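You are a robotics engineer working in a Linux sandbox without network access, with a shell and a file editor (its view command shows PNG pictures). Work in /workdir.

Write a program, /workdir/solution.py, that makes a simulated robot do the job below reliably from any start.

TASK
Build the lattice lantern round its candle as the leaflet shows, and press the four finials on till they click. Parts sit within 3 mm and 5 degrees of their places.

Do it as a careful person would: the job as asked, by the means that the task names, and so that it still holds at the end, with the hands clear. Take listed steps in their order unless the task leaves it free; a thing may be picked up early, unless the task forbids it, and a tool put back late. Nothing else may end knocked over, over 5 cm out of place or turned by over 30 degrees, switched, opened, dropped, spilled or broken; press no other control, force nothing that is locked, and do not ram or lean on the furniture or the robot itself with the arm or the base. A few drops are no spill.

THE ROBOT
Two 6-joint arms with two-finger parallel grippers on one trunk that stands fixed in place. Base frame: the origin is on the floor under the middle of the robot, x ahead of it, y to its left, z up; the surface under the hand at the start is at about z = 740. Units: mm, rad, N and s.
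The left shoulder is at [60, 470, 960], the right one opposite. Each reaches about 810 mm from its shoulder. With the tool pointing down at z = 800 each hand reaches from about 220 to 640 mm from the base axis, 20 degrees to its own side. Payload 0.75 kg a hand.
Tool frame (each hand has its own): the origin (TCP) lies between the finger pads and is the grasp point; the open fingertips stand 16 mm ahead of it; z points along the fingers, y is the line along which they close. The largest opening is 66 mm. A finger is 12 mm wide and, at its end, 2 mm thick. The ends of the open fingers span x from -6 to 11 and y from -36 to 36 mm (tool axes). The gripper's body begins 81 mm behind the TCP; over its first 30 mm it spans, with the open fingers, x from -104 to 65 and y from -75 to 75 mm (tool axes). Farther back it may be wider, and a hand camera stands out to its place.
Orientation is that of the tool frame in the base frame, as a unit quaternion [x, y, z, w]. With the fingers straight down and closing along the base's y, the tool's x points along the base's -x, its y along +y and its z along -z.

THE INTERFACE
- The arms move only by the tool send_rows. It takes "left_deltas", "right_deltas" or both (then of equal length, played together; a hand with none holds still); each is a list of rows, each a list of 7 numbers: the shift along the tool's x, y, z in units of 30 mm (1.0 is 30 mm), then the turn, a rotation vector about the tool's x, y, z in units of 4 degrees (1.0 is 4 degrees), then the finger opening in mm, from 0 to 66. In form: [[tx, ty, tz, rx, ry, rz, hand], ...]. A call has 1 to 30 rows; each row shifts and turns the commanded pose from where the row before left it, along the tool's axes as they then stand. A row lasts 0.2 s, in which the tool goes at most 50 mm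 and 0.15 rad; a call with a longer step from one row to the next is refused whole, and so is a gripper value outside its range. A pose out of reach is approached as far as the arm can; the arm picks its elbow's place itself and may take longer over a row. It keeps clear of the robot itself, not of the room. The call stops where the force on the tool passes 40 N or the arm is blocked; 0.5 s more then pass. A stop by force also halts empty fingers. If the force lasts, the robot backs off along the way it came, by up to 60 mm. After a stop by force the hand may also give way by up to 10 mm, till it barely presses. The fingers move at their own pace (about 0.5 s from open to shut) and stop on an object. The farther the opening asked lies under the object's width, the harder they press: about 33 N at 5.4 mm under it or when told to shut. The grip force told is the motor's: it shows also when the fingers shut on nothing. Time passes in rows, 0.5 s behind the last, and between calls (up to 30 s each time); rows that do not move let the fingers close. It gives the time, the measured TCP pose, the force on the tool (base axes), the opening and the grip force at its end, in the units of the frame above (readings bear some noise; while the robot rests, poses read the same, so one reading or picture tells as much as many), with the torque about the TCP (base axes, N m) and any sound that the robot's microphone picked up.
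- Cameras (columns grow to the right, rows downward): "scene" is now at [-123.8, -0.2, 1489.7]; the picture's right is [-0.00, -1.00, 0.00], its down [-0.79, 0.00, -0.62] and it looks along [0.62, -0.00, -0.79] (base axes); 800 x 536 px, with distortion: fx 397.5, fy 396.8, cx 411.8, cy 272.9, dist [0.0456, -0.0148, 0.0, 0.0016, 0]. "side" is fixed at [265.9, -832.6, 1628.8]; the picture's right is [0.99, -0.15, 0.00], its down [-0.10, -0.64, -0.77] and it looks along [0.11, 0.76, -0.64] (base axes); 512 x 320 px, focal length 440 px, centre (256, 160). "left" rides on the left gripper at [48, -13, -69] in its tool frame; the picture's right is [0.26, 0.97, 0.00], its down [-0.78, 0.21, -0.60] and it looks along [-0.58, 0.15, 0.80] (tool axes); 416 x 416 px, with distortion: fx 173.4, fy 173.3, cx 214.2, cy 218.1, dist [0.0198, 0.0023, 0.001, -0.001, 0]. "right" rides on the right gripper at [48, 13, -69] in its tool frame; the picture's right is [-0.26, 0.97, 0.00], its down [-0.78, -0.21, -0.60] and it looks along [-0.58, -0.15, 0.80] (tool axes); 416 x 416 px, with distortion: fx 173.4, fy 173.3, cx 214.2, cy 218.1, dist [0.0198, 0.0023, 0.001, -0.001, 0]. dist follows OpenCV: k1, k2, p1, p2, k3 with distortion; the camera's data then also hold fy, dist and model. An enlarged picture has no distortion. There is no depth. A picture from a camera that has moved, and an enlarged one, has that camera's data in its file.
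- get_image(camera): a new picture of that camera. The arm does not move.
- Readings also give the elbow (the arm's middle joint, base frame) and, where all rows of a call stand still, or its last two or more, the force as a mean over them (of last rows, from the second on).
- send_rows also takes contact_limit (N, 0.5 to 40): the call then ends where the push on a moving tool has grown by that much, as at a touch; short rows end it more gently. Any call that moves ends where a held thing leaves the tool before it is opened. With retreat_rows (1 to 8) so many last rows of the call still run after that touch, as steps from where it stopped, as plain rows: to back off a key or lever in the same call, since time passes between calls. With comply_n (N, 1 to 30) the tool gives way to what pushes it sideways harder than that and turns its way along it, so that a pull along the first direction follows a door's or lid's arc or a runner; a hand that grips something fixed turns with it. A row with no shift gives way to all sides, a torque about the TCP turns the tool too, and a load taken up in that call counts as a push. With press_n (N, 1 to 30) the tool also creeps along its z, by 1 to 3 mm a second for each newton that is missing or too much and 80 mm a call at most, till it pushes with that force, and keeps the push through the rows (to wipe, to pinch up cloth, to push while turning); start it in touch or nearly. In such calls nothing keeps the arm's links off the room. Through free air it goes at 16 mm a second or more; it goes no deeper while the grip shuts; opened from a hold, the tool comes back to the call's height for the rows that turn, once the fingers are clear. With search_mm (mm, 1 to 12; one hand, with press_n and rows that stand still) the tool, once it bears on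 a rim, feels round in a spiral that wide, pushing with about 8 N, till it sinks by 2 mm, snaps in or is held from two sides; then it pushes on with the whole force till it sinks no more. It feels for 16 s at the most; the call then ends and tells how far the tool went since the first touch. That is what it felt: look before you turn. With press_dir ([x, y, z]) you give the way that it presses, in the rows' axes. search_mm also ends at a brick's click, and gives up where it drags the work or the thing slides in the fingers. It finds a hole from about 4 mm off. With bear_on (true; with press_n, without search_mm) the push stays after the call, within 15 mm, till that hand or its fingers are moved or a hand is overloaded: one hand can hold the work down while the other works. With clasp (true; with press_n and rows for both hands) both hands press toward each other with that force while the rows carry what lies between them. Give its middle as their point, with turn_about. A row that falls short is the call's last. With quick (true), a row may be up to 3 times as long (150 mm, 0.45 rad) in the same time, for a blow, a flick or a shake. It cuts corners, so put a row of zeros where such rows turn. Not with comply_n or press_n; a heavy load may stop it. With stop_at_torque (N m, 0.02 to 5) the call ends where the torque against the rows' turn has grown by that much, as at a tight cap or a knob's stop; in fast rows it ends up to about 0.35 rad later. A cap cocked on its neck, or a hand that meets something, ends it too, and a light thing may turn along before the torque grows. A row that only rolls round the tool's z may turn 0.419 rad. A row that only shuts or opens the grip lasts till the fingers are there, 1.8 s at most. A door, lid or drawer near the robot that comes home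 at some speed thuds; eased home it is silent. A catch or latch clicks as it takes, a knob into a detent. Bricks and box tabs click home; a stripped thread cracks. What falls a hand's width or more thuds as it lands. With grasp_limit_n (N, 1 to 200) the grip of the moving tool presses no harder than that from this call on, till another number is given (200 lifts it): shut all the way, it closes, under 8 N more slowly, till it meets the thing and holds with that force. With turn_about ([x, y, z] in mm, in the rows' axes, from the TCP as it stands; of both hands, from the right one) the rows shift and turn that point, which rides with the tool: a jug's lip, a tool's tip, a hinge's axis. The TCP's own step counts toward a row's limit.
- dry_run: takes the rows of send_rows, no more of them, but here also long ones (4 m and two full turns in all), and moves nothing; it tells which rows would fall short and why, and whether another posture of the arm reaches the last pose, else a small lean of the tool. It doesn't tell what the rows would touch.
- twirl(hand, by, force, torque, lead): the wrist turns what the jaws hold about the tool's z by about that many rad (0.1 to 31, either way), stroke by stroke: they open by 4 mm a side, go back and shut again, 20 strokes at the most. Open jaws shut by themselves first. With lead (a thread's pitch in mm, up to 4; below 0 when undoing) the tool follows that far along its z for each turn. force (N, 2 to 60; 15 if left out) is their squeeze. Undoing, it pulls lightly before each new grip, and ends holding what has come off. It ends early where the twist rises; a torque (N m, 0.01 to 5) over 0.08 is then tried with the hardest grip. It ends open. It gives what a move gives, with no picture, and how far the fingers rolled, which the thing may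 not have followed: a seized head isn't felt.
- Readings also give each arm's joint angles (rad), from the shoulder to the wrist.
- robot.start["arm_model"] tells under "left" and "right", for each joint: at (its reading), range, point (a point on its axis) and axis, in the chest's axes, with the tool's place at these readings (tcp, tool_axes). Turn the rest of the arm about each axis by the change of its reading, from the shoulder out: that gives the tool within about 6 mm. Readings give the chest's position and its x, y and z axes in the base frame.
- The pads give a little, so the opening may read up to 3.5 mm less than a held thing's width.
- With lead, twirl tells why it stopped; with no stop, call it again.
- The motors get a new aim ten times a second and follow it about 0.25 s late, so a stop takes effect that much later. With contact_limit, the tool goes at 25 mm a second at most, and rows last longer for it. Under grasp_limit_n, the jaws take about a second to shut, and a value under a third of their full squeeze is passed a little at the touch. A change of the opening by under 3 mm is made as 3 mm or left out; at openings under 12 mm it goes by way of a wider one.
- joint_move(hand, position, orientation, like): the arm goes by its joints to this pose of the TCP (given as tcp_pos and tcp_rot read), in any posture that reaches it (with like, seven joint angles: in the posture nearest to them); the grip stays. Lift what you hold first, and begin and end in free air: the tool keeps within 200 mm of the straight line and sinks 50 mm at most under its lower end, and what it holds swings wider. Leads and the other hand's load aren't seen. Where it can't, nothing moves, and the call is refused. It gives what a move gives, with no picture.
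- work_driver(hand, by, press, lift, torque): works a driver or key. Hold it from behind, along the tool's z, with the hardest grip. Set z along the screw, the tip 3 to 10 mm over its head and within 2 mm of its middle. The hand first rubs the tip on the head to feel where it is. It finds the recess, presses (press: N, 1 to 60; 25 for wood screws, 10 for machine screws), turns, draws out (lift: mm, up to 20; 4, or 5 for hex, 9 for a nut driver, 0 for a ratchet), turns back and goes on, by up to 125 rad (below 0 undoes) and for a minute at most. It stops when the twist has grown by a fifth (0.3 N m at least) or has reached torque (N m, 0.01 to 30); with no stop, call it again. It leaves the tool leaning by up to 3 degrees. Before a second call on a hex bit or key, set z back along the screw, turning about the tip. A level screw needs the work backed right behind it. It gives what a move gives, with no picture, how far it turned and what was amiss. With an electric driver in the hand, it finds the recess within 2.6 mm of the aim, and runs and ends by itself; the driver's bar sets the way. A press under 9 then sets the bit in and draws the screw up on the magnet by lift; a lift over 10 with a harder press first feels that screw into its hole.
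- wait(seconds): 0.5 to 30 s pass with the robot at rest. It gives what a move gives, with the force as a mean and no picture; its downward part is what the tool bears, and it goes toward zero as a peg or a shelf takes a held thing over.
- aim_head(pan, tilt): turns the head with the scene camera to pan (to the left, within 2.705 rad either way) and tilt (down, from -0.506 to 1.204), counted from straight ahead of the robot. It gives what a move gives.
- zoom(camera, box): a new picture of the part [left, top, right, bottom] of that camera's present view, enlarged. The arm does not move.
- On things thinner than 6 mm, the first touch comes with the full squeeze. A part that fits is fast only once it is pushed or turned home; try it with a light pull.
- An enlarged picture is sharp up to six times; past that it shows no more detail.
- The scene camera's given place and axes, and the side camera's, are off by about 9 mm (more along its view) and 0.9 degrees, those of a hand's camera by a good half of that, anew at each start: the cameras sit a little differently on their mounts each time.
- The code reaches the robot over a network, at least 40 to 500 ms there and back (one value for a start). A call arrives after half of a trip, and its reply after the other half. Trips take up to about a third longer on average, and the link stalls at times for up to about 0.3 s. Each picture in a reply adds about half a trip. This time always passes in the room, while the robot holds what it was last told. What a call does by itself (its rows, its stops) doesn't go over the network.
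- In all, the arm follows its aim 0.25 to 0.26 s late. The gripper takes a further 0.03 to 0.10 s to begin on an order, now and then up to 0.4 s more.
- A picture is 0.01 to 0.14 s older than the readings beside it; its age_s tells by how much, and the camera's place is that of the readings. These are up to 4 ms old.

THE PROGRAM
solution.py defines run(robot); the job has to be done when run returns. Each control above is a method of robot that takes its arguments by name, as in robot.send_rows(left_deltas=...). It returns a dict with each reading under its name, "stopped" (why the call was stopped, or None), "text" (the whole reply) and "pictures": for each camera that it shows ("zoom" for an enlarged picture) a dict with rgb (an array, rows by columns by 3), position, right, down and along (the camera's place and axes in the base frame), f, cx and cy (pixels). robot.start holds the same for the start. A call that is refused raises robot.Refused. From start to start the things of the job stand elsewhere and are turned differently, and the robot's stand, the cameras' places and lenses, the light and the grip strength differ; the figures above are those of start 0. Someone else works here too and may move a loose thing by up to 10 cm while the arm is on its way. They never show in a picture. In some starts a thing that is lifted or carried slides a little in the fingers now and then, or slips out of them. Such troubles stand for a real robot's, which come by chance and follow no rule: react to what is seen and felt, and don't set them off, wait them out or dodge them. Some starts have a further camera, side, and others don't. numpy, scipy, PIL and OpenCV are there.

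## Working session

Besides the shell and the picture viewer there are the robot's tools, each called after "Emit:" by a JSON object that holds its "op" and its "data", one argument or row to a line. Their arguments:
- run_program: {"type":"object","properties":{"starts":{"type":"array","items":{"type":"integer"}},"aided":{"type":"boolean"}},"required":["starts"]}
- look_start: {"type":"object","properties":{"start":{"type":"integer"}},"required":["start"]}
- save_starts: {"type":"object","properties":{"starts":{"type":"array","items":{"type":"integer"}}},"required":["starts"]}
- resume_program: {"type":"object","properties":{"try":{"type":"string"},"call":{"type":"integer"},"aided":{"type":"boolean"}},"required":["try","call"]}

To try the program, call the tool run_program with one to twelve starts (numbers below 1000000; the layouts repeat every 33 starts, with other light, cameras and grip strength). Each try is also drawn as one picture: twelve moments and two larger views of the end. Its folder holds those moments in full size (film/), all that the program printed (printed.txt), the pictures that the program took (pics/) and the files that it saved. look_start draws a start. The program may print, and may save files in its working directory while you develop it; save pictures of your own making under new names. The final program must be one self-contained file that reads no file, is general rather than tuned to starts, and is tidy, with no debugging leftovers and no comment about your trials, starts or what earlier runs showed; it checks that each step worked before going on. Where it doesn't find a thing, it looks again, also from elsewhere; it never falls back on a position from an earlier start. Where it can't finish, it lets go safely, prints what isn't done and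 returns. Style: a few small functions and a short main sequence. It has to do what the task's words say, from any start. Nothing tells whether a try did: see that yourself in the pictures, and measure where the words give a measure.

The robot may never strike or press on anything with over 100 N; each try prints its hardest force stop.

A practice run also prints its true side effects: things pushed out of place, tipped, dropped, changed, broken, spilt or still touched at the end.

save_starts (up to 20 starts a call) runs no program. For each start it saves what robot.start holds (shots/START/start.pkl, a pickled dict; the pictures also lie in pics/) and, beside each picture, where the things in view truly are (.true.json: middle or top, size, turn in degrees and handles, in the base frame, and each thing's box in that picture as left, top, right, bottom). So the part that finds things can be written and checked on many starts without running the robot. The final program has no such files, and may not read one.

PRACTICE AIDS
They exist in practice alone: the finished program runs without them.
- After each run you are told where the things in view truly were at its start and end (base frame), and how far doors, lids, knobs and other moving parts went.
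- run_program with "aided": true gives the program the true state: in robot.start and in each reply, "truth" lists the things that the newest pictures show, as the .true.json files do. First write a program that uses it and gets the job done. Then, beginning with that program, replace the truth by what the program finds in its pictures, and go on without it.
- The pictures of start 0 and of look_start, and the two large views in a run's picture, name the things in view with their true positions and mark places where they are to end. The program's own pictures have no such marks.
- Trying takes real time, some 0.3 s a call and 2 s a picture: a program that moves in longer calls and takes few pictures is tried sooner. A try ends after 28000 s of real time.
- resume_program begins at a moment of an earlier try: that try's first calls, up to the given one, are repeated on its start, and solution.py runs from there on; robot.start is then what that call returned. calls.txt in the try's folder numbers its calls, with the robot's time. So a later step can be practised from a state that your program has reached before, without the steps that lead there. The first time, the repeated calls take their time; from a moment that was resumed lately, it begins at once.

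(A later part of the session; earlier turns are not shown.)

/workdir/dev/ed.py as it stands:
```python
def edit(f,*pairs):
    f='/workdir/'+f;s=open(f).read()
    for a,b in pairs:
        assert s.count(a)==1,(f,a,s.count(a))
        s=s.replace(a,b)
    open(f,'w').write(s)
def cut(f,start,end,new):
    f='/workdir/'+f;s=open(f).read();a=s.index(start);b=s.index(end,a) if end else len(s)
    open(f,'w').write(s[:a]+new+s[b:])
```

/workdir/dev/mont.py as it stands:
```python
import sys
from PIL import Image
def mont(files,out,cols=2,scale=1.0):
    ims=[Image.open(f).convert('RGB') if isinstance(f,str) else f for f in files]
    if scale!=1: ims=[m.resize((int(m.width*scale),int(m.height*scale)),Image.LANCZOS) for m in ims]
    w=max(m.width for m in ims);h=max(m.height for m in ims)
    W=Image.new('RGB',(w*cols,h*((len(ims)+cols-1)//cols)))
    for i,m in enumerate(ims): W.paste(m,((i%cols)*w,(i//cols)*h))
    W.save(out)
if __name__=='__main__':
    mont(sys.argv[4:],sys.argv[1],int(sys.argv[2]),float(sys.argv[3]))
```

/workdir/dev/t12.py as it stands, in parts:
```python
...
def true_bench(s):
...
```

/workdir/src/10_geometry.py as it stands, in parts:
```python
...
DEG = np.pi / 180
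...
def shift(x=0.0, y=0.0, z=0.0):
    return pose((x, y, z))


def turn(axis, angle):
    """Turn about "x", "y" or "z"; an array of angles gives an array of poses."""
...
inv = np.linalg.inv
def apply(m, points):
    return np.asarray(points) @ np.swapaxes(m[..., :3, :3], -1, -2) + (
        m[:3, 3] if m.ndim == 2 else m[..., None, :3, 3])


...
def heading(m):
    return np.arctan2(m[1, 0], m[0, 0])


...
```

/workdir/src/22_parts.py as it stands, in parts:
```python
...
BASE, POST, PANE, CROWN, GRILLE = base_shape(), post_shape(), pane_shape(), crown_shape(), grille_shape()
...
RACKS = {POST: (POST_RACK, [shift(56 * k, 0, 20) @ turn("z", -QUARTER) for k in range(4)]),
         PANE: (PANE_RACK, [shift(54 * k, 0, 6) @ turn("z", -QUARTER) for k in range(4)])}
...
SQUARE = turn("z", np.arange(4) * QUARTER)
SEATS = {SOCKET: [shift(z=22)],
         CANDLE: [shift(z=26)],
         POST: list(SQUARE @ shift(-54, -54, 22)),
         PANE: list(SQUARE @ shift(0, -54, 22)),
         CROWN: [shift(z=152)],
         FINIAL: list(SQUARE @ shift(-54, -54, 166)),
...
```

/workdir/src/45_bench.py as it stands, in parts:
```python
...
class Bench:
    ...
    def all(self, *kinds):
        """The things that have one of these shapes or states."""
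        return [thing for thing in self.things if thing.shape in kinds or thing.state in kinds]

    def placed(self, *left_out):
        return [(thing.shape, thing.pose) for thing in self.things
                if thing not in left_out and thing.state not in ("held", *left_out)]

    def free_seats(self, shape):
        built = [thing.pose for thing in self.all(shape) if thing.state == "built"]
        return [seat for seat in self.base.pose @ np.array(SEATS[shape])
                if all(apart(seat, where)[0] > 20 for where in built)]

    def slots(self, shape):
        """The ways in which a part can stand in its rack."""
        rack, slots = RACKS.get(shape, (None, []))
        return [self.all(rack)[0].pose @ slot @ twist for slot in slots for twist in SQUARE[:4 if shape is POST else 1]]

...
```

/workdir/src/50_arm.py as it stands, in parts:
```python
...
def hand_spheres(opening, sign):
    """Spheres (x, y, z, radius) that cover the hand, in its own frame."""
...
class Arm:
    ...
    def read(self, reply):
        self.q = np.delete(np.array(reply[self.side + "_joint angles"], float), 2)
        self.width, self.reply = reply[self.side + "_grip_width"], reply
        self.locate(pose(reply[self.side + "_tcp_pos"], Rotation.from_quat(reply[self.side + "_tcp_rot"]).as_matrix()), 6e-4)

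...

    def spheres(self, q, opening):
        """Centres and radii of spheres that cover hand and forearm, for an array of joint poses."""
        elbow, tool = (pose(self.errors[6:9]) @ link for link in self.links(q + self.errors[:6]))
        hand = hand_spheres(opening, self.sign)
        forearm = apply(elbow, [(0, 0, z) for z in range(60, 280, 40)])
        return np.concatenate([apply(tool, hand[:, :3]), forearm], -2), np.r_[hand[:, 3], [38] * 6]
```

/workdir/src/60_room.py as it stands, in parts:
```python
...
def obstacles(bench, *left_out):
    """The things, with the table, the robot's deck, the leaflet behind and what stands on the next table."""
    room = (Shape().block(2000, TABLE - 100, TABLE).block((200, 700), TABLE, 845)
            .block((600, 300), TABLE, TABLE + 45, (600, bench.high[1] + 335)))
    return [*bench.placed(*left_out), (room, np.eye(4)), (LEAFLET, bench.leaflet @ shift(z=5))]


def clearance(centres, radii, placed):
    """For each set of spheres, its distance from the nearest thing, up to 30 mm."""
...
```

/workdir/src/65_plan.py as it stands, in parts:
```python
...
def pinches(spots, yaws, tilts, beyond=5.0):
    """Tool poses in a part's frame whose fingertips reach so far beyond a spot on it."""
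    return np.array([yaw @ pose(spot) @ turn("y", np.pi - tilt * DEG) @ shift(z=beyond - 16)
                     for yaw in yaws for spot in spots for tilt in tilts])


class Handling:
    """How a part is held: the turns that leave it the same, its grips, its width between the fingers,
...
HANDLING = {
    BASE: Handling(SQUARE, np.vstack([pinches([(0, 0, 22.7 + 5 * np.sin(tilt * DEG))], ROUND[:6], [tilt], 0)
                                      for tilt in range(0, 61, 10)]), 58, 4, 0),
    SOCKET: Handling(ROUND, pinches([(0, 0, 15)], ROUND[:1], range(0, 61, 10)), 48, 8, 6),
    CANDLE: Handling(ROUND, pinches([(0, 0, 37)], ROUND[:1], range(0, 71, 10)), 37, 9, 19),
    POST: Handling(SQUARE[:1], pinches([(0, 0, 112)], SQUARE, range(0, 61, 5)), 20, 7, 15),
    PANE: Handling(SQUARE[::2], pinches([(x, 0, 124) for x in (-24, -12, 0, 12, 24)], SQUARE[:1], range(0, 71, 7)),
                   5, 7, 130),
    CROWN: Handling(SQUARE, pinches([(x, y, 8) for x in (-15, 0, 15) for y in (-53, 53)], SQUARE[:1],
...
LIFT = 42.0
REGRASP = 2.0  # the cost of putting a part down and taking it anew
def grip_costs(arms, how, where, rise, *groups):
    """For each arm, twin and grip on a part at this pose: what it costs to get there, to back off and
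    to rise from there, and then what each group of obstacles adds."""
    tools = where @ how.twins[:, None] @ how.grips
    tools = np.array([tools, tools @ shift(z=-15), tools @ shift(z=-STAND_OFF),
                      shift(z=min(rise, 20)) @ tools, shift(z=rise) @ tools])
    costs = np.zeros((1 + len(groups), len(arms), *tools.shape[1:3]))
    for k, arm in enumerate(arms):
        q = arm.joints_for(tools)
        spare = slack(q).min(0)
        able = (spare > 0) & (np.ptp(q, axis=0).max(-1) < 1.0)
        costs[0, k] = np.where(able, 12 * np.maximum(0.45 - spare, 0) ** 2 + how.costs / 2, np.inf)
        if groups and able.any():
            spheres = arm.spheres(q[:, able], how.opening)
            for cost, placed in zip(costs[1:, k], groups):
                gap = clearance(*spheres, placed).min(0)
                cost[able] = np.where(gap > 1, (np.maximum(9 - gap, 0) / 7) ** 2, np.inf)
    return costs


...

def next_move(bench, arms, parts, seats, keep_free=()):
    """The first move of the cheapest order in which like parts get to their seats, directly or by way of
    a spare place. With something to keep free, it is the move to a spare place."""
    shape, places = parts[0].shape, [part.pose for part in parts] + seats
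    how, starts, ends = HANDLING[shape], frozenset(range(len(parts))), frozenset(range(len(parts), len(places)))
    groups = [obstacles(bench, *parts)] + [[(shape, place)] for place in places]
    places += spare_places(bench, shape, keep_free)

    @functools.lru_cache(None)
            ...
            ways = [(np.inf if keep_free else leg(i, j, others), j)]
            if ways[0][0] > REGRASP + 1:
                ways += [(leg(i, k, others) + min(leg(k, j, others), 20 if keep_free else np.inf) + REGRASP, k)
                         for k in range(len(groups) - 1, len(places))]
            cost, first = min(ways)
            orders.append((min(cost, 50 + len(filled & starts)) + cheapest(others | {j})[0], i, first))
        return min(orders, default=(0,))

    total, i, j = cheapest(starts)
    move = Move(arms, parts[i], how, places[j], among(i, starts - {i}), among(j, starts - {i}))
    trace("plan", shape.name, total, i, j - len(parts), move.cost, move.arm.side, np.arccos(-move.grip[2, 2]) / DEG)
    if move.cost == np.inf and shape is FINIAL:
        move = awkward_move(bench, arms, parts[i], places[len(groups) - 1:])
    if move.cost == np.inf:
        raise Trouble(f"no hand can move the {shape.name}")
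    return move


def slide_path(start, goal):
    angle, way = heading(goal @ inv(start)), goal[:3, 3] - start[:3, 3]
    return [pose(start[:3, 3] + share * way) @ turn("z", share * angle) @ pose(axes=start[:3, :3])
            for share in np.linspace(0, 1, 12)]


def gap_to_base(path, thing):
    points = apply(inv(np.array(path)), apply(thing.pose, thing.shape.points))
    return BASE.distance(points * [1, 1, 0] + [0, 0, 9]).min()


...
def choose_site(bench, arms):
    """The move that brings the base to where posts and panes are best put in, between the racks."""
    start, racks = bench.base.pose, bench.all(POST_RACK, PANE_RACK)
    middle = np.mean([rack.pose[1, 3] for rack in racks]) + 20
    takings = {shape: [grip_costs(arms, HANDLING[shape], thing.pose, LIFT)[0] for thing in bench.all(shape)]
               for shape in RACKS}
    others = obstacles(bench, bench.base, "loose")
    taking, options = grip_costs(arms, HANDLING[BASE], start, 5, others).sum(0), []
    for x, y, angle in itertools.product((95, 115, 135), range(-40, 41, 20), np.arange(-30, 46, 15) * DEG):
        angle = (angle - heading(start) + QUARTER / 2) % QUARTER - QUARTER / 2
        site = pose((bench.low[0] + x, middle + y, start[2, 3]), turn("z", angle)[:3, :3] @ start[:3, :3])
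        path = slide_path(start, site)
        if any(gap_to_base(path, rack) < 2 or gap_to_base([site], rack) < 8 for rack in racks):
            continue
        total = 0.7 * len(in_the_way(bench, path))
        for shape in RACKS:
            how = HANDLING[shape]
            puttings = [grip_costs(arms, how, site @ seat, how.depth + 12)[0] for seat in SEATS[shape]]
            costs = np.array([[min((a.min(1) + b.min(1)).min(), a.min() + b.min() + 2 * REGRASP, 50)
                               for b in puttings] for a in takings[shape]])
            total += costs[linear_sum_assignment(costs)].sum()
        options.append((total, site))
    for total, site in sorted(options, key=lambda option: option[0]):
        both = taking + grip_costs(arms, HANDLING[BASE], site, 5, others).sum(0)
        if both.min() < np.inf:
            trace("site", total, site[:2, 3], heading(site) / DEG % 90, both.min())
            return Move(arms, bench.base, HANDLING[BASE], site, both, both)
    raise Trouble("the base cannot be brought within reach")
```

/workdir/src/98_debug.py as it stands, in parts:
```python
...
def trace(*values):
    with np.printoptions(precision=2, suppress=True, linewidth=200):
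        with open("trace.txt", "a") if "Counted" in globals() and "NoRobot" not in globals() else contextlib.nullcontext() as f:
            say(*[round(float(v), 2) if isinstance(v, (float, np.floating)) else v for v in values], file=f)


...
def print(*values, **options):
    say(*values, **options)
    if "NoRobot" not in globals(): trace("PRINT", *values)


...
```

View /workdir/pics/a.png

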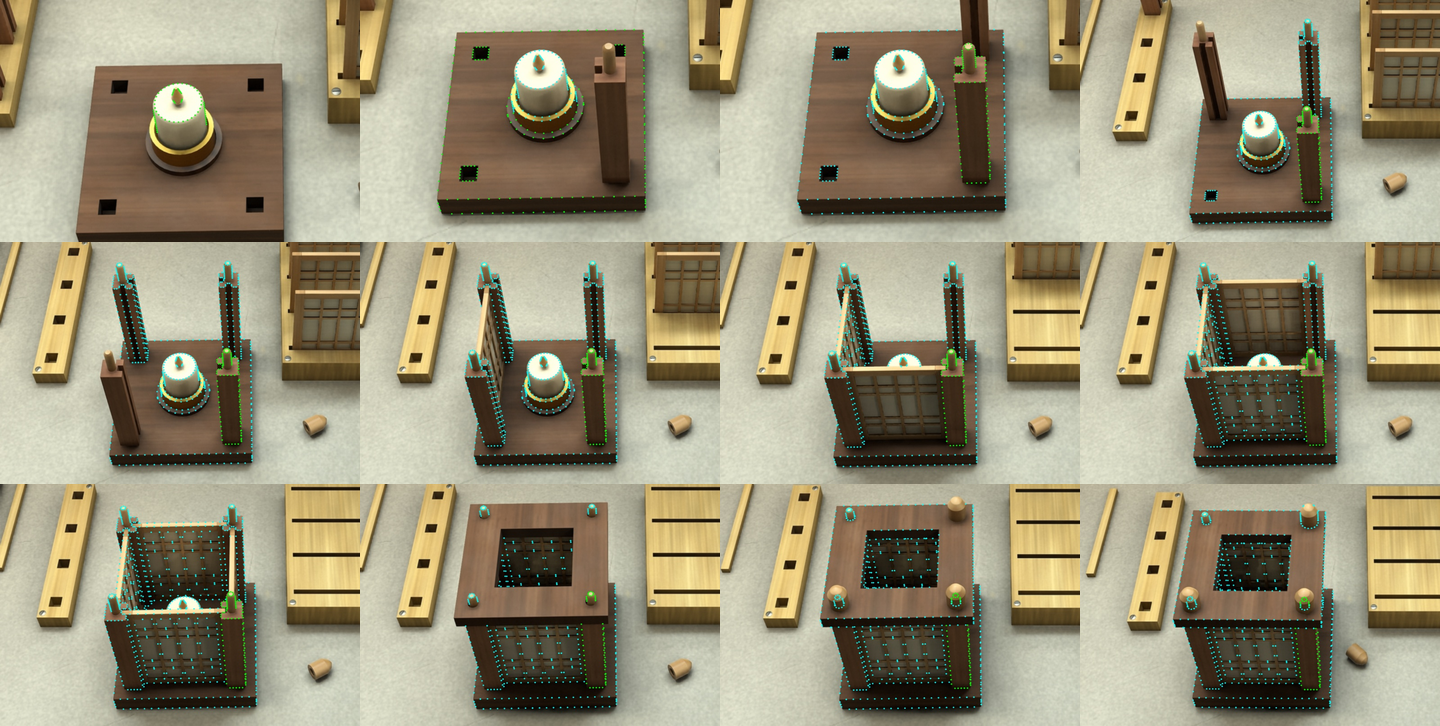

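```bash
cd /workdir; for r in 024_start48 024_start66 024_start73; do ls -l --time-style=full-iso runs/$r/{solution.py,s001_refit.jpg,trace.txt,film.png} | awk '{print $7,$9}'; ls runs/$r/pics | wc -l; tail -2 runs/$r/calls.txt | cut -c1-200; done; cat dev/t12.py dev/fake.py dev/lib.py
```

```text
00:00:00.000000000 runs/024_start48/film.png
07:36:51.458552057 runs/024_start48/s001_refit.jpg
07:36:29.684249953 runs/024_start48/solution.py
08:04:41.239800249 runs/024_start48/trace.txt
468
821 2104.1 s zoom
822 2109.4 s send_rows
00:00:00.000000000 runs/024_start66/film.png
07:36:49.471729737 runs/024_start66/s001_refit.jpg
07:36:29.565382258 runs/024_start66/solution.py
08:39:52.755161550 runs/024_start66/trace.txt
780
1449 3751.2 s zoom
1450 3757.1 s send_rows
00:00:00.000000000 runs/024_start73/film.png
07:36:51.952258041 runs/024_start73/s001_refit.jpg
07:36:29.530327153 runs/024_start73/solution.py
08:29:49.255863855 runs/024_start73/trace.txt
688
1202 3161.6 s zoom
1203 3162.0 s zoom
from lib import *
import lib
class R: start=pickle.load(open('../shots/12/start.pkl','rb'))
arms=[Arm(R,'left'),Arm(R,'right')]
def all_truth(s):
    things={}
    for cam in ('scene','side','left','right'):
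        f=f'/workdir/shots/{s}/pics/000_{cam}.true.json'
        if os.path.exists(f):
            for t in json.load(open(f))['things']: things[(t['name'],tuple(t['centre']))]=t
    return list(things.values())
def true_bench(s):
    T=all_truth(s);b=Bench.__new__(Bench);b.things=[];b.wide=View(R.start['pictures']['scene'])
    x0,y0=sorted([t['centre'] for t in T if t['name']=='grooved post'])[0][:2]
    for part,at in((POST,shift(x0,y0,740)),(PANE,shift(x0+3,y0-325,740))):
        b.things+=[Thing(RACKS[part][0],at,'fixed')]+[Thing(part,at@m,'racked') for m in RACKS[part][1]]
    for t in T:
        sh={'lantern base':BASE,'brass candle socket':SOCKET,'battery candle':CANDLE,'crown frame':CROWN,'lattice grille':GRILLE,'finial':FINIAL}.get(t['name'])
        if sh is None: continue
        m=shift(*t['centre'][:2],740)@turn('z',t['yaw']*DEG)
        if sh is CROWN: m=m@shift(z=8)
        if sh is FINIAL: m=m@lying(9,25)
        b.things.append(Thing(sh,m,'built' if sh is BASE else 'loose'))
    b.base=b.all(BASE)[0];b.low=np.array([x0-145,y0-560]);b.high=np.array([x0+300,y0+260])
    b.leaflet=pickle.load(open('leaflets.pkl','rb'))[s]
    return b
def tilt(m): return round(np.arccos(-m[2,2])/DEG)
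if __name__=='__main__':
  lib.trace=lambda *a:None
  for s in map(int,sys.argv[1:]):
    b=true_bench(s);t0=time.time();out=[]
    try:
        mv=choose_site(b,arms);path=slide_path(b.base.pose,mv.goal)
        out.append(f'site {mv.goal[0,3]-b.low[0]:.0f},{mv.goal[1,3]-b.all(POST_RACK)[0].pose[1,3]:.0f},{(heading(mv.goal)/DEG+35)%90-35:.0f} {mv.arm.side[0]}{tilt(mv.grip)} c{mv.cost:.1f}')
        for th in in_the_way(b,path):
            o='clear '
            d=next_move(b,arms,[th],[mv.goal@SEATS[th.shape][0]],[(BASE,p) for p in path]+[(Shape().block(110,0,22),path[-1])]);th.pose=d.goal;out.append('x'+th.shape.name[:3])
        b.base.pose=mv.goal
        for sh in SEATS:
            o=sh.name[:3]+':'
            for k in range(12):
                if not [t for t in b.all(sh) if t.state!='built']: break
                m=next_move(b,arms,[t for t in b.all(sh) if t.state!='built'],b.free_seats(sh));seat=any(apart(m.goal,x)[0]<1 for x in b.free_seats(sh))
                m.thing.pose=m.goal
                if seat: m.thing.state='built'
                o+=f" {'' if seat else '*'}{m.arm.side[0]}{tilt(m.grip)}{'e' if abs(m.grip[2,1])>.9 else 's' if abs(m.grip[2,1])>.1 else 'f' if m.grip[2,0]>.1 else ''}"+(f'({m.cost:.0f})' if m.cost>2.5 else '')
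            if sh in(POST,PANE,FINIAL) or '(' in o or '*' in o: out.append(o)
    except Trouble as e:
        out.append('FAIL '+o)
        for th in [t for t in b.all(sh) if t.state!='built']:
            ob=obstacles(b,th);c=grip_costs(arms,HANDLING[sh],th.pose,LIFT,*[[x] for x in ob])
            out.append(f'\n  at {th.pose[:2,3]} ik {c[0].min():.1f} all {c.sum(0).min():.1f} '+' '.join(f'{x[0].name or k}:{(c[0]+ci).min():.1f}' for k,(x,ci) in enumerate(zip(ob,c[1:])) if (c[0]+ci).min()>c[0].min()+.2))
            out.append('kinds '+str(np.flatnonzero(np.isfinite(c.sum(0).min((0,1))))))
        out.append('seats '+str([grip_costs(arms,HANDLING[sh],x,23,obstacles(b)).sum(0).min().round(1) for x in b.free_seats(sh)])+str([p[:2,3] for p in spare_places(b,sh,[])[::9]]))
    print(s,' | '.join(out),f'{time.time()-t0:.0f}s',flush=True)
from lib import *
class Fake:
    def __init__(s,start):
        d=f'/workdir/runs/009_start{start}/pics/';s.vs=[load(f) for f in sorted(glob.glob(d+'*zoom.png'))]
        f=sorted(glob.glob(d+'*scene.json'))[-1];s.cam=json.load(open(f));s.cam['rgb']=np.array(Image.open(f[:-4]+'png').convert('RGB'));s.n=0
    def aim_head(s,**k): pass
    def get_image(s,camera): return {'pictures':{'scene':s.cam}}
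    def zoom(s,camera,box):
        s.n+=1;k=800/(box[2]-box[0]);f=s.cam['f']*k;c=(np.array([s.cam['cx'],s.cam['cy']])-box[:2])*k
        out=np.zeros((538,800,3),np.uint8)
        for i,v in enumerate([View(s.cam)]+s.vs):
            a=f/v.focal;A=np.array([[a,0,c[0]-a*v.centre[0]],[0,a,c[1]-a*v.centre[1]]]);src=s.cam['rgb'] if i==0 else v.rgb
            if a<0.7: src=cv2.GaussianBlur(src,(0,0),.4/a)
            cv2.warpAffine(src,A,(800,538),out,cv2.INTER_LINEAR,cv2.BORDER_TRANSPARENT)
        return {'pictures':{'zoom':{**s.cam,'rgb':out,'f':f,'cx':c[0],'cy':c[1]}}}
"""dev loader: from lib import *"""
import glob,json,pickle,os,sys,time
from PIL import Image
_src=''.join(open(f).read() for f in sorted(glob.glob('/workdir/src/[0-9]*.py')))
exec(compile(_src,'src','exec'),globals())
np.set_printoptions(precision=2,suppress=True,linewidth=160)
from mont import mont
def load(path):
    path=path[:-4] if path.endswith('.png') else path
    d=json.load(open(path+'.json'));d['rgb']=np.array(Image.open(path+'.png').convert('RGB'));v=View(d);v.rgb=d['rgb'];return v
def draw(view,placed,scale=1,color=(0,255,0),cover=()):
    im=getattr(view,'rgb',None)
    if im is None: im=np.uint8(view.image)
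    im=cv2.resize(im,None,fx=scale,fy=scale,interpolation=cv2.INTER_CUBIC)
    for i,(sh,O) in enumerate(placed):
        P,D=view.edges(sh,O,placed[:i]+placed[i+1:]+list(cover))
        for u in (view.project(P)+.5)*scale-.5: cv2.circle(im,(int(round(u[0]*8)),int(round(u[1]*8))),7,color,-1,cv2.LINE_AA,3)
    return Image.fromarray(im)
def truth(s):
    return json.load(open(f'/workdir/shots/{s%33}/pics/000_scene.true.json'))['things']
def fit_dims(maker,params,items,sigma=(5,5,5,2,2,2),iters=6,prior=2.0,verbose=True):
    """items: list of [views, pose, cover]; every item has its own pose."""
    names=list(params);x=np.array([params[k] for k in names],float);x0=x.copy()
    sg=spread(*sigma);M0=[it[1] for it in items];tw=np.zeros((len(items),6))
    for width in [3,2]+[1.3]*(iters-2):
        sh=maker(**dict(zip(names,x)));alt=[maker(**dict(zip(names,x+1e-4*e))) for e in np.eye(len(x))]
        n=len(x)+6*len(items);H=np.zeros((n,n));g=np.zeros(n);H[:len(x),:len(x)]=np.eye(len(x))/prior**2;g[:len(x)]=(x0-x)/prior**2;rr=[]
        for k,it in enumerate(items):
            M=it[1];sl=np.r_[np.arange(len(x)),len(x)+6*k+np.arange(6)]
            H[sl[-6:],sl[-6:]]+=sg**-2.;g[sl[-6:]]-=tw[k]/sg**2
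            for v in it[0]:
                eye=apply(inv(M),v.pose[:3,3]);P0,_=sh.outline(eye);P,D=v.edges(sh,M,it[2] if len(it)>2 else ())
                if not len(P): continue
                idx=np.linalg.norm(apply(M,P0)[None]-P[:,None],axis=2).argmin(1)
                S,G=v.across(P,D,8);r,w=nearest_edges(S,width);cols=[]
                for a in alt:
                    P1=a.outline(eye)[0]
                    cols.append((((P1-P0)[idx]@M[:3,:3].T)*G).sum(1)*1e4 if len(P1)==len(P0) else np.zeros(len(P)))
                J=np.c_[np.array(cols).T,G,np.cross(P-M[:3,3],G)]
                H[np.ix_(sl,sl)]+=J.T@(J*w[:,None]);g[sl]+=J.T@(w*r);rr.append((np.sum(w*r*r),np.sum(w),len(w)))
        d=np.linalg.solve(H,g);x=x+d[:len(x)];tw+=d[len(x):].reshape(-1,6)
        for k,it in enumerate(items): it[1]=pose(M0[k][:3,3]+tw[k,:3],Rotation.from_rotvec(tw[k,3:]).as_matrix()@M0[k][:3,:3])
    sd=np.sqrt(np.diag(np.linalg.inv(H)));a=np.sum(rr,0)
    if verbose: print(' '.join(f'{k}={v:.2f}({s:.2f})' for k,v,s in zip(names,x,sd)),'rms',np.sqrt(a[0]/a[1]).round(2),'q',(a[1]/a[2]).round(2))
    return dict(zip(names,x))
exec(open('/workdir/dev/ck.py').read(),globals())
class NoRobot: pass
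def ck(path): return restore(NoRobot(),'/workdir/runs/'+path)
```

```bash
cd /workdir/dev; cat > v1.py <<'E'
from lib import *
posts=[(POST,inv(SEATS[PANE][0])@s) for s in SEATS[POST]]
for x in (-36,-24,-12,0,12,24,36):
    g=pinches([(x,0,124)],SQUARE[:1],range(0,71,7));h=hand_spheres(5,1)
    print(x,clearance(apply(g,h[:,:3]),h[:,3],posts).round(0))
print(pinches([(0,0,124)],SQUARE[:1],[40])[0].round(2))
E
python v1.py; time python t12.py 0 1 2 3 4 5 6 7 8 9 10 11 12 13 14 15 16 > o1.txt & python t12.py 17 18 19 20 21 22 23 24 25 26 27 28 29 30 31 32 > o2.txt; wait; cat o1.txt o2.txt | cut -c1-220
```

```text
-36 [-1. -2. -3. -4. -5. -6. -6. -6. -6. -6. -6.]
-24 [10.  7.  4.  3.  2.  1. -1. -4. -5. -5. -5.]
-12 [21. 16. 11.  7.  4.  3.  2.  0. -3. -4. -4.]
0 [30. 27. 22. 16. 11.  6.  4.  2. -0. -3. -4.]
12 [ 23.  25.  21.  13.   7.   5.   5.   0.  -8. -10.  -9.]
24 [ 12.  13.  14.  13.   4.  -3.  -2.  -4.  -8. -14. -17.]
36 [  0.   1.   2.   2.   2.  -3.  -5.  -5. -11. -11. -11.]
[[ -0.77   0.     0.64  -7.07]
 [  0.     1.     0.     0.  ]
 [ -0.64   0.    -0.77 132.43]
 [  0.     0.     0.     1.  ]]
0 site 95,-162,0 l30 c1.4 | xsoc | xfin | xfin | pos: l10 l15 l10 l15 | pan: l49(3) r35 r56(3) r42 | fin: l50 r80f l50 18s
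1 site 95,-142,15 l30 c1.4 | xsoc | xcan | pos: l20 l10 l10 l20 | pan: r35 r35 r14 r14 | fin: r70 r80f r60 8s
2 site 95,-142,15 l30 c1.9 | xsoc | xfin | pos: l20 l10 l10 l20 | pan: r35 r35 r14 r14 | fin: r50 r50 r80f 12s
3 site 95,-122,0 r50 c3.6 | xsoc | pos: l15 *l10 l40 l40 l40 | pan: r42 r14 r14 r35 | fin: r70 r95f(5) r70 18s
4 site 95,-122,0 r30 c1.5 | xfin | xfin | pos: l10 *l15 l40 l40 l40 | pan: r14 r14 r42 r35 | fin: r70 r50 r50 16s
5 site 95,-182,0 l20 c0.2 | xfin | xfin | pos: l10 l10 l10 l10 | pan: r28 l42 r28 r42 | fin: r60 l60 l60 23s
6 site 95,-142,15 r30 c1.4 | xsoc | xfin | pos: l20 l10 l10 l20 | pan: r35 r35 r14 r14 | fin: *r110f(3) r50 r60 r50 20s
7 site 95,-162,0 l10 c0.0 | xsoc | pos: l10 l10 l10 l10 | pan: l28 r42 r28 r42 | fin: r70 r80(3) *r60s(3) r50 27s
8 site 115,-182,0 l30 c0.7 | xfin | pos: l25 l15 l10 l10 | pan: l42 r14 r14 r35 | fin: r50 r50 r60 9s
9 site 95,-122,0 r30 c1.1 | xgri | xfin | xfin | pos: l10 *l15 l40 l40 l40 | pan: r42 r14 r14 r35 | fin: r50 *r140(8) r80f r60 33s
10 site 95,-122,0 r40 c3.8 | xfin | xfin | pos: l10 *l15 l40 l40 l40 | pan: r42 r14 r14 r35 | fin: r50 r80f r50 23s
11 site 95,-142,15 l40 c2.8 | xsoc | xcan | pos: l20 l10 l10 l20 | pan: r14 r14 r35 r35 | fin: r80f r60 *r80s r60 34s
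12 site 95,-162,0 l20 c0.2 | pos: l20 l10 l10 l10 | pan: l49(3) r21 r21 r35 | fin: l50(3) r95f(3) *r90(3) r50 24s
13 site 95,-162,0 r30 c1.6 | xsoc | xfin | xfin | pos: r35 l30 r25 l40 | pan: r7 r7 r7 r7 | fin: r50 r50 *r103s r50 43s
14 site 95,-162,0 r30 c0.7 | xsoc | pos: r35 l30 r25 l40 | pan: r7 r7 r7 r7 | fin: r50 r60 r80f(3) 21s
15 site 95,-122,15 r40 c2.5 | xcan | pos: l20 l10 l40 l30 | pan: r42 r21 r49 r21 | fin: r50 r60 r70 6s
16 site 95,-162,0 r30 c0.7 | xsoc | xfin | pos: r35 l30 r25 l40 | pan: r7 r7 r7 r7 | fin: r60 r50 l50 14s
17 site 95,-142,15 l40 c2.5 | xsoc | pos: l20 l10 l10 l20 | pan: r35 r35 r14 r14 | fin: r70 *r90(3) r50 *r64s(3) r80f 43s
18 site 95,-142,15 l30 c1.8 | xsoc | xfin | xfin | pos: l20 l10 l10 l20 | pan: r35 r35 r14 r14 | fin: r60 r50 r80f 37s
19 site 95,-102,0 r30 c3.0 | xcan | xfin | pos: l10 l30 *l25 l35 l40 | pan: r14 r49 r14 r35 | fin: r95f(5) *r125f(4) r50 l50 25s
20 site 95,-162,0 l20 c0.1 | xcan | pos: l10 l10 l10 l10 | pan: l28 r28 r42 r42 | fin: r50 r50 *r108s r70 48s
21 site 95,-122,0 r40 c2.2 | xsoc | xfin | pos: l15 *l10 l40 l40 l40 | pan: r42 r14 r14 r35 | fin: r95f(6) r50 *r98s(3) r70 45s
22 site 95,-142,15 r30 c1.6 | xcan | pos: l20 l10 l10 l20 | pan: r14 r14 r35 r35 | fin: r60 r70 *r65s r60 30s
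23 site 95,-142,15 l40 c2.6 | xsoc | xcan | xfin | pos: l20 l10 l10 l20 | pan: r35 r35 r14 r14 | fin: r80f r50 r60 19s
24 site 95,-182,0 l20 c0.5 | xsoc | xcan | pos: l10 l10 l10 l10 | pan: r28 l42 r28 r42 | fin: r60 *r110(4) r50 r60 20s
25 site 95,-142,15 l30 c1.8 | xsoc | xfin | pos: l20 l10 l10 l20 | pan: r14 r14 r35 r35 | fin: r50 r80f r50 12s
26 site 95,-102,0 r40 c2.0 | xcan | pos: l10 l30 *l25 l35 l40 | pan: r49 r35 r14 r14 | fin: *r110(4) r80f r50 r95f(4) 32s
27 site 95,-142,15 r20 c1.1 | pos: l20 l10 l10 l20 | pan: r35 r35 r14 r14 | fin: r50 *r95f(4) r50 r60 20s
28 site 95,-122,15 l30 c1.1 | xsoc | xcan | pos: l15 l10 l10 l20 | pan: r42 r14 r14 r42 | fin: *r95f r50 r80f(4) r80f 27s
29 site 95,-102,0 r20 c0.5 | xgri | xfin | can: r50(3) | pos: l20 l10 l25 l30 | pan: r28 r7 r42 r14 | fin: r50 r60 r80f 18s
30 site 95,-142,15 l30 c1.5 | xsoc | xgri | xfin | pos: l20 l10 l10 l20 | pan: r35 r35 r14 r14 | fin: r50 r70(3) *r63s(3) r50 21s
31 site 95,-142,0 r20 c1.0 | xcan | pos: r35 r20 l30 l40 | pan: r14 r7 r7 r7 | fin: r60 r95f(3) r60 11s
32 site 95,-142,15 l40 c2.6 | xcan | pos: l20 l10 l10 l20 | pan: r14 r14 r35 r35 | fin: r50 *r107s r60 *r58s(3) r60 26s
real	5m48.763s
user	5m41.184s
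sys	0m3.251s
```

```bash
cd /workdir/dev; python - <<'E'
from ed import *
edit('src/65_plan.py',
("""    PANE: Handling(SQUARE[::2], pinches([(x, 0, 124) for x in (-24, -12, 0, 12, 24)], SQUARE[:1], range(0, 71, 7)),
                   5, 7, 130),""","""    PANE: Handling(SQUARE[::2], pinches([(x, 0, 124) for x in (-12, 0, 12)], SQUARE[:1], range(0, 49, 4)), 5, 7, 130),"""),
("spheres = arm.spheres(q[:, able], how.opening)","spheres = arm.spheres(q[:, able], how.width, how.opening)"))
edit('src/50_arm.py',
("def spheres(self, q, opening):","def spheres(self, q, *openings):"),
("hand = hand_spheres(opening, self.sign)","hand = np.unique(np.vstack([hand_spheres(opening, self.sign) for opening in openings]), axis=0)"))
E
(python t12.py 0 1 2 3 4 5 6 7 8 9 10 11 12 13 14 15 16 > o1.txt & python t12.py 17 18 19 20 21 22 23 24 25 26 27 28 29 30 31 32 > o2.txt; wait); cat o1.txt o2.txt | cut -c1-220 | sed -E 's/\| x[a-z]+ //g'
```

```text
Still running in the background as job /tmp/bash_jobs.1000/aac88404381e (pid 6498).
```

```bash
cd /workdir/dev; cat o1.txt o2.txt | cut -c1-260 | sed -E 's/\| x[a-z]+ //g; s/\| pos:[^|]*//'
```

```text
0 site 95,-182,0 l30 c1.2 | FAIL pan: r32 r36 r48 | 
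  at [606. -80.] ik 2.5 all 2.5  | kinds [12] | seats [np.float64(0.0)][array([444., -80.])] 24s
1 site 95,-142,15 l30 c1.4 | pan: r36 r12 r12 r32 | fin: r70 r80f r60 15s
2 site 95,-142,15 l30 c1.9 | pan: r36 r12 r12 r32 | fin: r50 r50 r80f 26s
3 site 95,-122,0 r50 c3.6 | pan: r12 r40 r12 r32 | fin: r70 *r100(3) r50 r70 35s
4 site 95,-122,0 r30 c1.5 | pan: r12 r40 r32 r12 | fin: r70 r50 r50 30s
5 site 95,-182,0 l20 c0.2 | pan: r24 l40 r32 r36 | fin: r60 l60 l60 42s
6 site 95,-142,15 r30 c1.4 | pan: r32 r12 r12 r36 | fin: *r110f(3) r50 r60 r50 43s
7 site 95,-162,0 l10 c0.0 | pan: l28 l40 r28 r36 | fin: r70 r80(3) *r60s(3) r50 47s
8 site 115,-182,0 l30 c0.7 | pan: l40 r16 r16 r32 | fin: r50 r60 r50 19s
9 site 95,-122,0 r30 c1.1 | pan: r32 r40 r12 r12 | fin: r50 *r140(8) r80f r60 56s
10 site 95,-122,0 r40 c3.8 | pan: r32 r40 r12 r12 | fin: r50 r80f r50 45s
11 site 95,-142,15 l40 c2.8 | pan: r12 r36 r12 r32 | fin: r70 r60 *r77s r60 55s
12 site 95,-162,0 l20 c0.2 | pan: l40(3) r20 r20 r32 | fin: l50(3) *r95f r50 *r90(3) r50 55s
13 site 95,-162,0 r30 c1.6 | pan: r8 r8 r8 r8 | fin: r50 r50 *r103s r50 83s
14 site 95,-162,0 r30 c0.7 | pan: r8 r8 r8 r8 | fin: r60 r50 r80f(3) 34s
15 site 95,-122,15 r40 c2.5 | pan: r24 r24 r48(3) r44 | fin: r50 r60 r70 14s
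16 site 95,-162,0 r30 c0.7 | pan: r8 r8 r8 r8 | fin: r60 r50 l50 24s
17 site 95,-142,15 l40 c2.5 | pan: r36 r12 r12 r32 | fin: r70 *r90(3) r50 *r64s(3) r80f 81s
18 site 95,-142,15 l30 c1.8 | pan: r36 r12 r12 r32 | fin: r60 r50 r80f 74s
19 site 95,-162,-15 r40 c2.6 | pan: r8 r8 r16 r40 | fin: *r95f r50 *r125f(4) r50 l50 60s
20 site 95,-162,0 l20 c0.1 | pan: l40 l28 r28 r36 | fin: r50 r50 *r108s r70 84s
21 site 95,-122,0 r40 c2.2 | pan: r12 r40 r12 r32 | fin: *r90(4) r50 r50 *r98s(3) r70 92s
22 site 95,-142,15 r30 c1.6 | pan: r36 r12 r12 r32 | fin: r60 r70 *r65s r60 50s
23 site 95,-142,15 l40 c2.6 | pan: r36 r12 r12 r32 | fin: r80f r50 r60 41s
24 site 95,-182,0 l20 c0.5 | pan: r24 r32 l40 r36 | fin: r60 *r110(4) r50 r60 38s
25 site 95,-142,15 l30 c1.8 | pan: r36 r12 r12 r32 | fin: r50 r80f r50 26s
26 site 95,-102,0 r40 c2.0 | pan: r48(3) r36 r16 r16 | fin: r80f *r110(4) r50 *r95f r50 59s
27 site 95,-142,15 r20 c1.1 | pan: r36 r12 r12 r32 | fin: r50 *r95f(4) r50 r60 37s
28 site 95,-122,15 l30 c1.1 | pan: r40 r16 r16 r40 | fin: *r95f r50 r80f(4) r80f 38s
29 site 95,-102,0 r20 c0.5 | can: r50(3) | pan: r8 r44 r24 r12 | fin: r50 r60 r80f 29s
30 site 95,-142,15 l30 c1.5 | pan: r32 r12 r12 r36 | fin: r50 r70(3) *r63s(3) r50 30s
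31 site 95,-142,0 r20 c1.0 | pan: r8 r12 r8 r8 | fin: r80f(3) r60 r60 12s
32 site 95,-142,15 l40 c2.6 | pan: r12 r12 r36 r32 | fin: r50 *r107s r60 *r58s(3) r60 40s
```

```bash
cd /workdir/dev; python - <<'E'
from ed import *
edit('src/65_plan.py',
("""    takings = {shape: [grip_costs(arms, HANDLING[shape], thing.pose, LIFT)[0] for thing in bench.all(shape)]
               for shape in RACKS}
""","""    takings = {shape: np.array([grip_costs(arms, HANDLING[shape], where, LIFT)[0].min(1)
                                for where in [thing.pose for thing in bench.all(shape)] + bench.slots(shape)])
               for shape in RACKS}
"""),
("""            puttings = [grip_costs(arms, how, site @ seat, how.depth + 12)[0] for seat in SEATS[shape]]
            costs = np.array([[min((a.min(1) + b.min(1)).min(), a.min() + b.min() + 2 * REGRASP, 50)
                               for b in puttings] for a in takings[shape]])
""","""            puttings = [grip_costs(arms, how, site @ seat, how.depth + 12)[0].min(1) for seat in SEATS[shape]]
            direct = np.minimum((takings[shape][:, None] + puttings).min((2, 3)), 50)
            costs = np.minimum(direct[:4], direct.min(0) + 2 * REGRASP)
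"""),
('''        options.append((total, site))
''','''        options.append((total, site))
    for total, site in sorted(options, key=lambda option: option[0])[:8]: trace("  option", total, site[0, 3] - bench.low[0], site[1, 3] - middle, heading(site) / DEG % 90)
'''))
E
cat > v1.py <<'E'
from t12 import *
posts=[(POST,inv(SEATS[PANE][0])@s) for s in SEATS[POST]]
h=hand_spheres(4,1)
for x in (-24,-12,0,12):
    g=pinches([(x,0,124)],SQUARE[:1],[35,42,49,56,63])
    print(x,[next(z for z in range(60) if clearance(apply(shift(z=z)@gg,h[:,:3]),h[:,3],posts)>0) for gg in g])
for s in (0,15,26):
  b=true_bench(s);choose_site(b,arms)
E
python v1.py; grep -A3 "plan pane 7.07" ../runs/024_start66/trace.txt | head -2; grep "^grasp" ../runs/024_start66/trace.txt | wc -l
```

```text
-24 [0, 3, 6, 8, 10]
-12 [0, 0, 1, 5, 9]
0 [0, 0, 0, 1, 6]
12 [0, 0, 0, 9, 17]
  option 7.54 95.0 -40.0 0.0
  option 7.65 95.0 -20.0 0.0
  option 8.25 95.0 -40.0 30.0
  option 8.35 115.0 -40.0 0.0
  option 8.42 95.0 0.0 15.0
  option 8.42 115.0 -20.0 0.0
  option 8.46 95.0 -20.0 75.0
  option 8.52 115.0 0.0 15.0
site 7.54 [391.   62.5] 0.0 0.59
  option 5.75 95.0 20.0 15.0
  option 6.5 95.0 0.0 0.0
  option 6.66 95.0 0.0 15.0
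  option 7.53 95.0 -20.0 0.0
  option 7.75 95.0 -20.0 15.0
  option 8.11 95.0 -40.0 0.0
  option 8.39 115.0 0.0 15.0
  option 8.41 115.0 -20.0 0.0
site 5.75 [391.   22.5] 15.0 1.26
  option 7.6 95.0 40.0 0.0
  option 8.33 95.0 20.0 0.0
  option 8.58 115.0 40.0 0.0
  option 8.79 95.0 -20.0 75.0
  option 9.07 115.0 20.0 0.0
  option 9.11 95.0 0.0 0.0
  option 9.2 95.0 0.0 75.0
  option 9.3 95.0 -40.0 0.0
site 7.6 [391.   -7.5] 0.0 1.01
plan pane 7.07 2 0 5.07 right 63.0
   FORCE [-6.1, -2.1, 1.0]
15
```

```bash
cd /workdir/dev; cat > v1.py <<'E'
from t12 import *
import lib
lib.trace=lambda *a:None
b=true_bench(0);how=HANDLING[PANE]
for x,y,a in ((95,-40,0),(95,-20,0),(95,-40,30),(95,0,15),(75,-40,0),(75,-20,15),(75,-40,30)):
  site=shift(b.low[0]+x,102.5+y,740)@turn('z',a*DEG)
  posts=[(POST,site@s) for s in SEATS[POST]]+b.placed(b.base,'loose','racked')
  T=np.array([grip_costs(arms,how,t.pose,LIFT,posts).min(2) for t in b.all(PANE)]) # thing, group, arm, grip
  P=np.array([grip_costs(arms,how,site@s,142,posts) for s in SEATS[PANE]])
  print(x,y,a,min(gap_to_base([site],r) for r in b.all('fixed')))
  for name,TT,PP in (('ik',T[:,0],P[:,0].min(2)),('all',T.sum(1),P.sum(1).min(2))):
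    D=(TT[:,None]+PP).min(3)
    print(name,' | '.join(' '.join(f'{"lr"[d.argmin()]}{d.min():.1f}' for d in row) for row in D))
E
python v1.py
```

```text
95 -40 0 9.299999999999997
ik r0.5 l0.7 l0.7 r0.2 | r0.5 r0.9 l1.8 r0.2 | r0.6 r1.0 linf r0.5 | r3.0 r3.0 linf r3.0
all r0.7 l1.3 l1.3 r0.3 | r0.7 r2.2 l3.9 r0.3 | r0.9 r2.3 linf r0.7 | linf linf linf linf
95 -20 0 29.299999999999997
ik l0.7 l0.7 l0.7 r0.3 | r0.8 r1.4 l1.8 r0.3 | r0.9 r1.5 linf r0.5 | r3.0 r3.5 linf r3.0
all l1.3 l1.3 l1.3 r0.5 | r1.5 r3.1 l3.9 r0.5 | r1.7 r3.2 linf r0.7 | linf linf linf linf
95 -40 30 14.005941539028157
ik r0.2 l1.1 l0.7 r0.6 | r0.2 l3.1 r0.8 r0.6 | r0.5 linf r0.9 r0.7 | r3.2 linf r3.0 r3.0
all r0.3 l1.7 l1.3 r0.9 | r0.3 l5.2 r1.8 r0.9 | r0.7 linf r1.9 r1.1 | linf linf linf linf
95 0 15 33.61259480883884
ik r0.6 l0.7 l0.7 r0.6 | r0.6 l1.8 l1.8 r0.6 | r0.7 linf linf r0.7 | r3.0 linf linf r3.0
all r1.3 l1.3 l1.3 r1.3 | r1.3 l3.9 l3.9 r1.3 | r1.5 linf linf r1.5 | linf linf linf linf
75 -40 0 9.299999999999997
ik r0.4 r0.7 l0.7 r0.2 | r0.4 r0.7 l1.8 r0.2 | r0.6 r0.8 linf r0.5 | r3.0 r3.0 linf r3.1
all r0.4 l1.3 l1.3 r0.2 | r0.4 r1.6 l3.9 r0.2 | r0.8 r1.7 linf r0.7 | linf linf linf linf
75 -20 15 39.20465402728091
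ik r0.3 l0.8 l0.7 r0.3 | r0.3 l1.9 l1.8 r0.3 | r0.5 linf linf r0.5 | r3.0 linf linf r3.0
all r0.5 l1.4 l1.3 r0.4 | r0.5 l4.0 l3.9 r0.4 | r0.7 linf linf r0.7 | linf linf linf linf
75 -40 30 24.005941539028157
ik r0.2 l1.3 r0.7 r0.4 | r0.2 l4.2 r0.7 r0.4 | r0.5 linf r0.8 r0.6 | r3.1 linf r3.0 r3.0
all r0.2 l1.8 l1.3 r0.5 | r0.2 linf r1.6 r0.5 | r0.7 linf r1.7 r0.8 | linf linf linf linf
```

```bash
cd /workdir/dev; cat > v1.py <<'E'
from t12 import *
b=true_bench(0);how=HANDLING[PANE]
b.base.pose=site=shift(b.low[0]+95,62.5,740)
for t,s in zip(b.all(POST),SEATS[POST]): t.pose,t.state=site@s,'built'
P=b.all(PANE);ob=obstacles(b,*P)
for w in b.slots(PANE):
    c=grip_costs(arms,how,w,LIFT,*[[o] for o in ob]);print(w[:2,3],c[:,1,:,12].T)
m=next_move(b,arms,P,b.free_seats(PANE))
E
python v1.py
```

```text
[444. -80.] [[ inf 0.   0.   0.   0.   0.   0.   0.   0.   0.   0.   0.   0.   0.   0.   0.   0.  ]
 [0.42 0.   0.   0.   0.   0.   0.   0.   0.   0.   0.   0.   0.   0.   0.   0.   0.  ]]
[498. -80.] [[ inf 0.   0.   0.   0.   0.   0.   0.   0.   0.   0.   0.   0.   0.   0.   0.   0.  ]
 [0.42 0.   0.   0.   0.   0.   0.   0.   0.   0.   0.   0.   0.   0.   0.   0.   0.  ]]
[552. -80.] [[inf 0.  0.  0.  0.  0.  0.  0.  0.  0.  0.  0.  0.  0.  0.  0.  0. ]
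 [0.5 0.  0.  0.  0.  0.  0.  0.  0.  0.  0.  0.  0.  0.  0.  0.  0. ]]
[606. -80.] [[ inf 0.   0.   0.   0.   0.   0.   0.   0.   0.   0.   0.   0.   0.   0.   0.   0.  ]
 [2.55 0.   0.   0.   0.   0.   0.   0.   0.   0.   0.   0.   0.   0.   0.   0.   0.  ]]
plan pane 54.25 0 0 0.7 right 36.0
```

```bash
cd /workdir/dev; cat >> v1.py <<'E'
import inspect
src=open('../src/65_plan.py').read()
src=src[src.index('def next_move'):src.index('def slide_path')].replace("    total, i, j = cheapest(starts)","    return leg,cheapest,places,among\n    total, i, j = cheapest(starts)")
import lib
exec(src,lib.__dict__)
leg,cheapest,places,among=lib.next_move(b,arms,P,b.free_seats(PANE))
print([p[:2,3].round().tolist() for p in places])
for i in range(4): print([round(leg(i,j,frozenset(range(4))-{i}),1) for j in range(4,12)])
print([round(leg(3,j,frozenset((4,5,6))),1) for j in range(7,12)], [round(leg(j,7,frozenset((4,5,6))),1) for j in range(8,12)])
c=grip_costs(arms,how,places[0],LIFT,*[[o] for o in obstacles(b,P[0])]);print([(o[0].name,(c[0]+x)[0].min().round(1)) for o,x in zip(obstacles(b,P[0]),c[1:])])
E
python v1.py | tail -7
```

```text
[[444.0, -80.0], [498.0, -80.0], [552.0, -80.0], [606.0, -80.0], [391.0, 8.0], [445.0, 62.0], [391.0, 116.0], [337.0, 63.0], [444.0, -80.0], [498.0, -80.0], [552.0, -80.0], [606.0, -80.0]]
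[np.float64(0.7), np.float64(2.2), np.float64(inf), np.float64(0.3), np.float64(0.0), np.float64(inf), np.float64(inf), np.float64(inf)]
[np.float64(0.7), np.float64(2.2), np.float64(inf), np.float64(0.3), np.float64(inf), np.float64(0.1), np.float64(inf), np.float64(inf)]
[np.float64(0.9), np.float64(2.3), np.float64(inf), np.float64(0.7), np.float64(inf), np.float64(inf), np.float64(0.7), np.float64(inf)]
[np.float64(inf), np.float64(inf), np.float64(inf), np.float64(inf), np.float64(inf), np.float64(inf), np.float64(inf), np.float64(5.1)]
[np.float64(inf), np.float64(3.0), np.float64(3.0), np.float64(3.0), np.float64(5.1)] [np.float64(0.3), np.float64(0.3), np.float64(0.7), np.float64(inf)]
[('post rack', np.float64(0.5)), ('post', np.float64(0.5)), ('post', np.float64(inf)), ('post', np.float64(0.5)), ('post', np.float64(0.5)), ('pane rack', np.float64(0.5)), ('pane', np.float64(0.5)), ('pane', np.float64(0.5)), ('pane', np.float64(0.5)), ('base', np.float64(0.5)), ('socket', np.float64(0.5)), ('candle', np.float64(0.5)), ('crown', np.float64(0.5)), ('grille', np.float64(0.5)), ('finial', np.float64(0.5)), ('finial', np.float64(0.5)), ('finial', np.float64(0.5)), ('', np.float64(0.5)), ('leaflet', np.float64(0.5))]
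```

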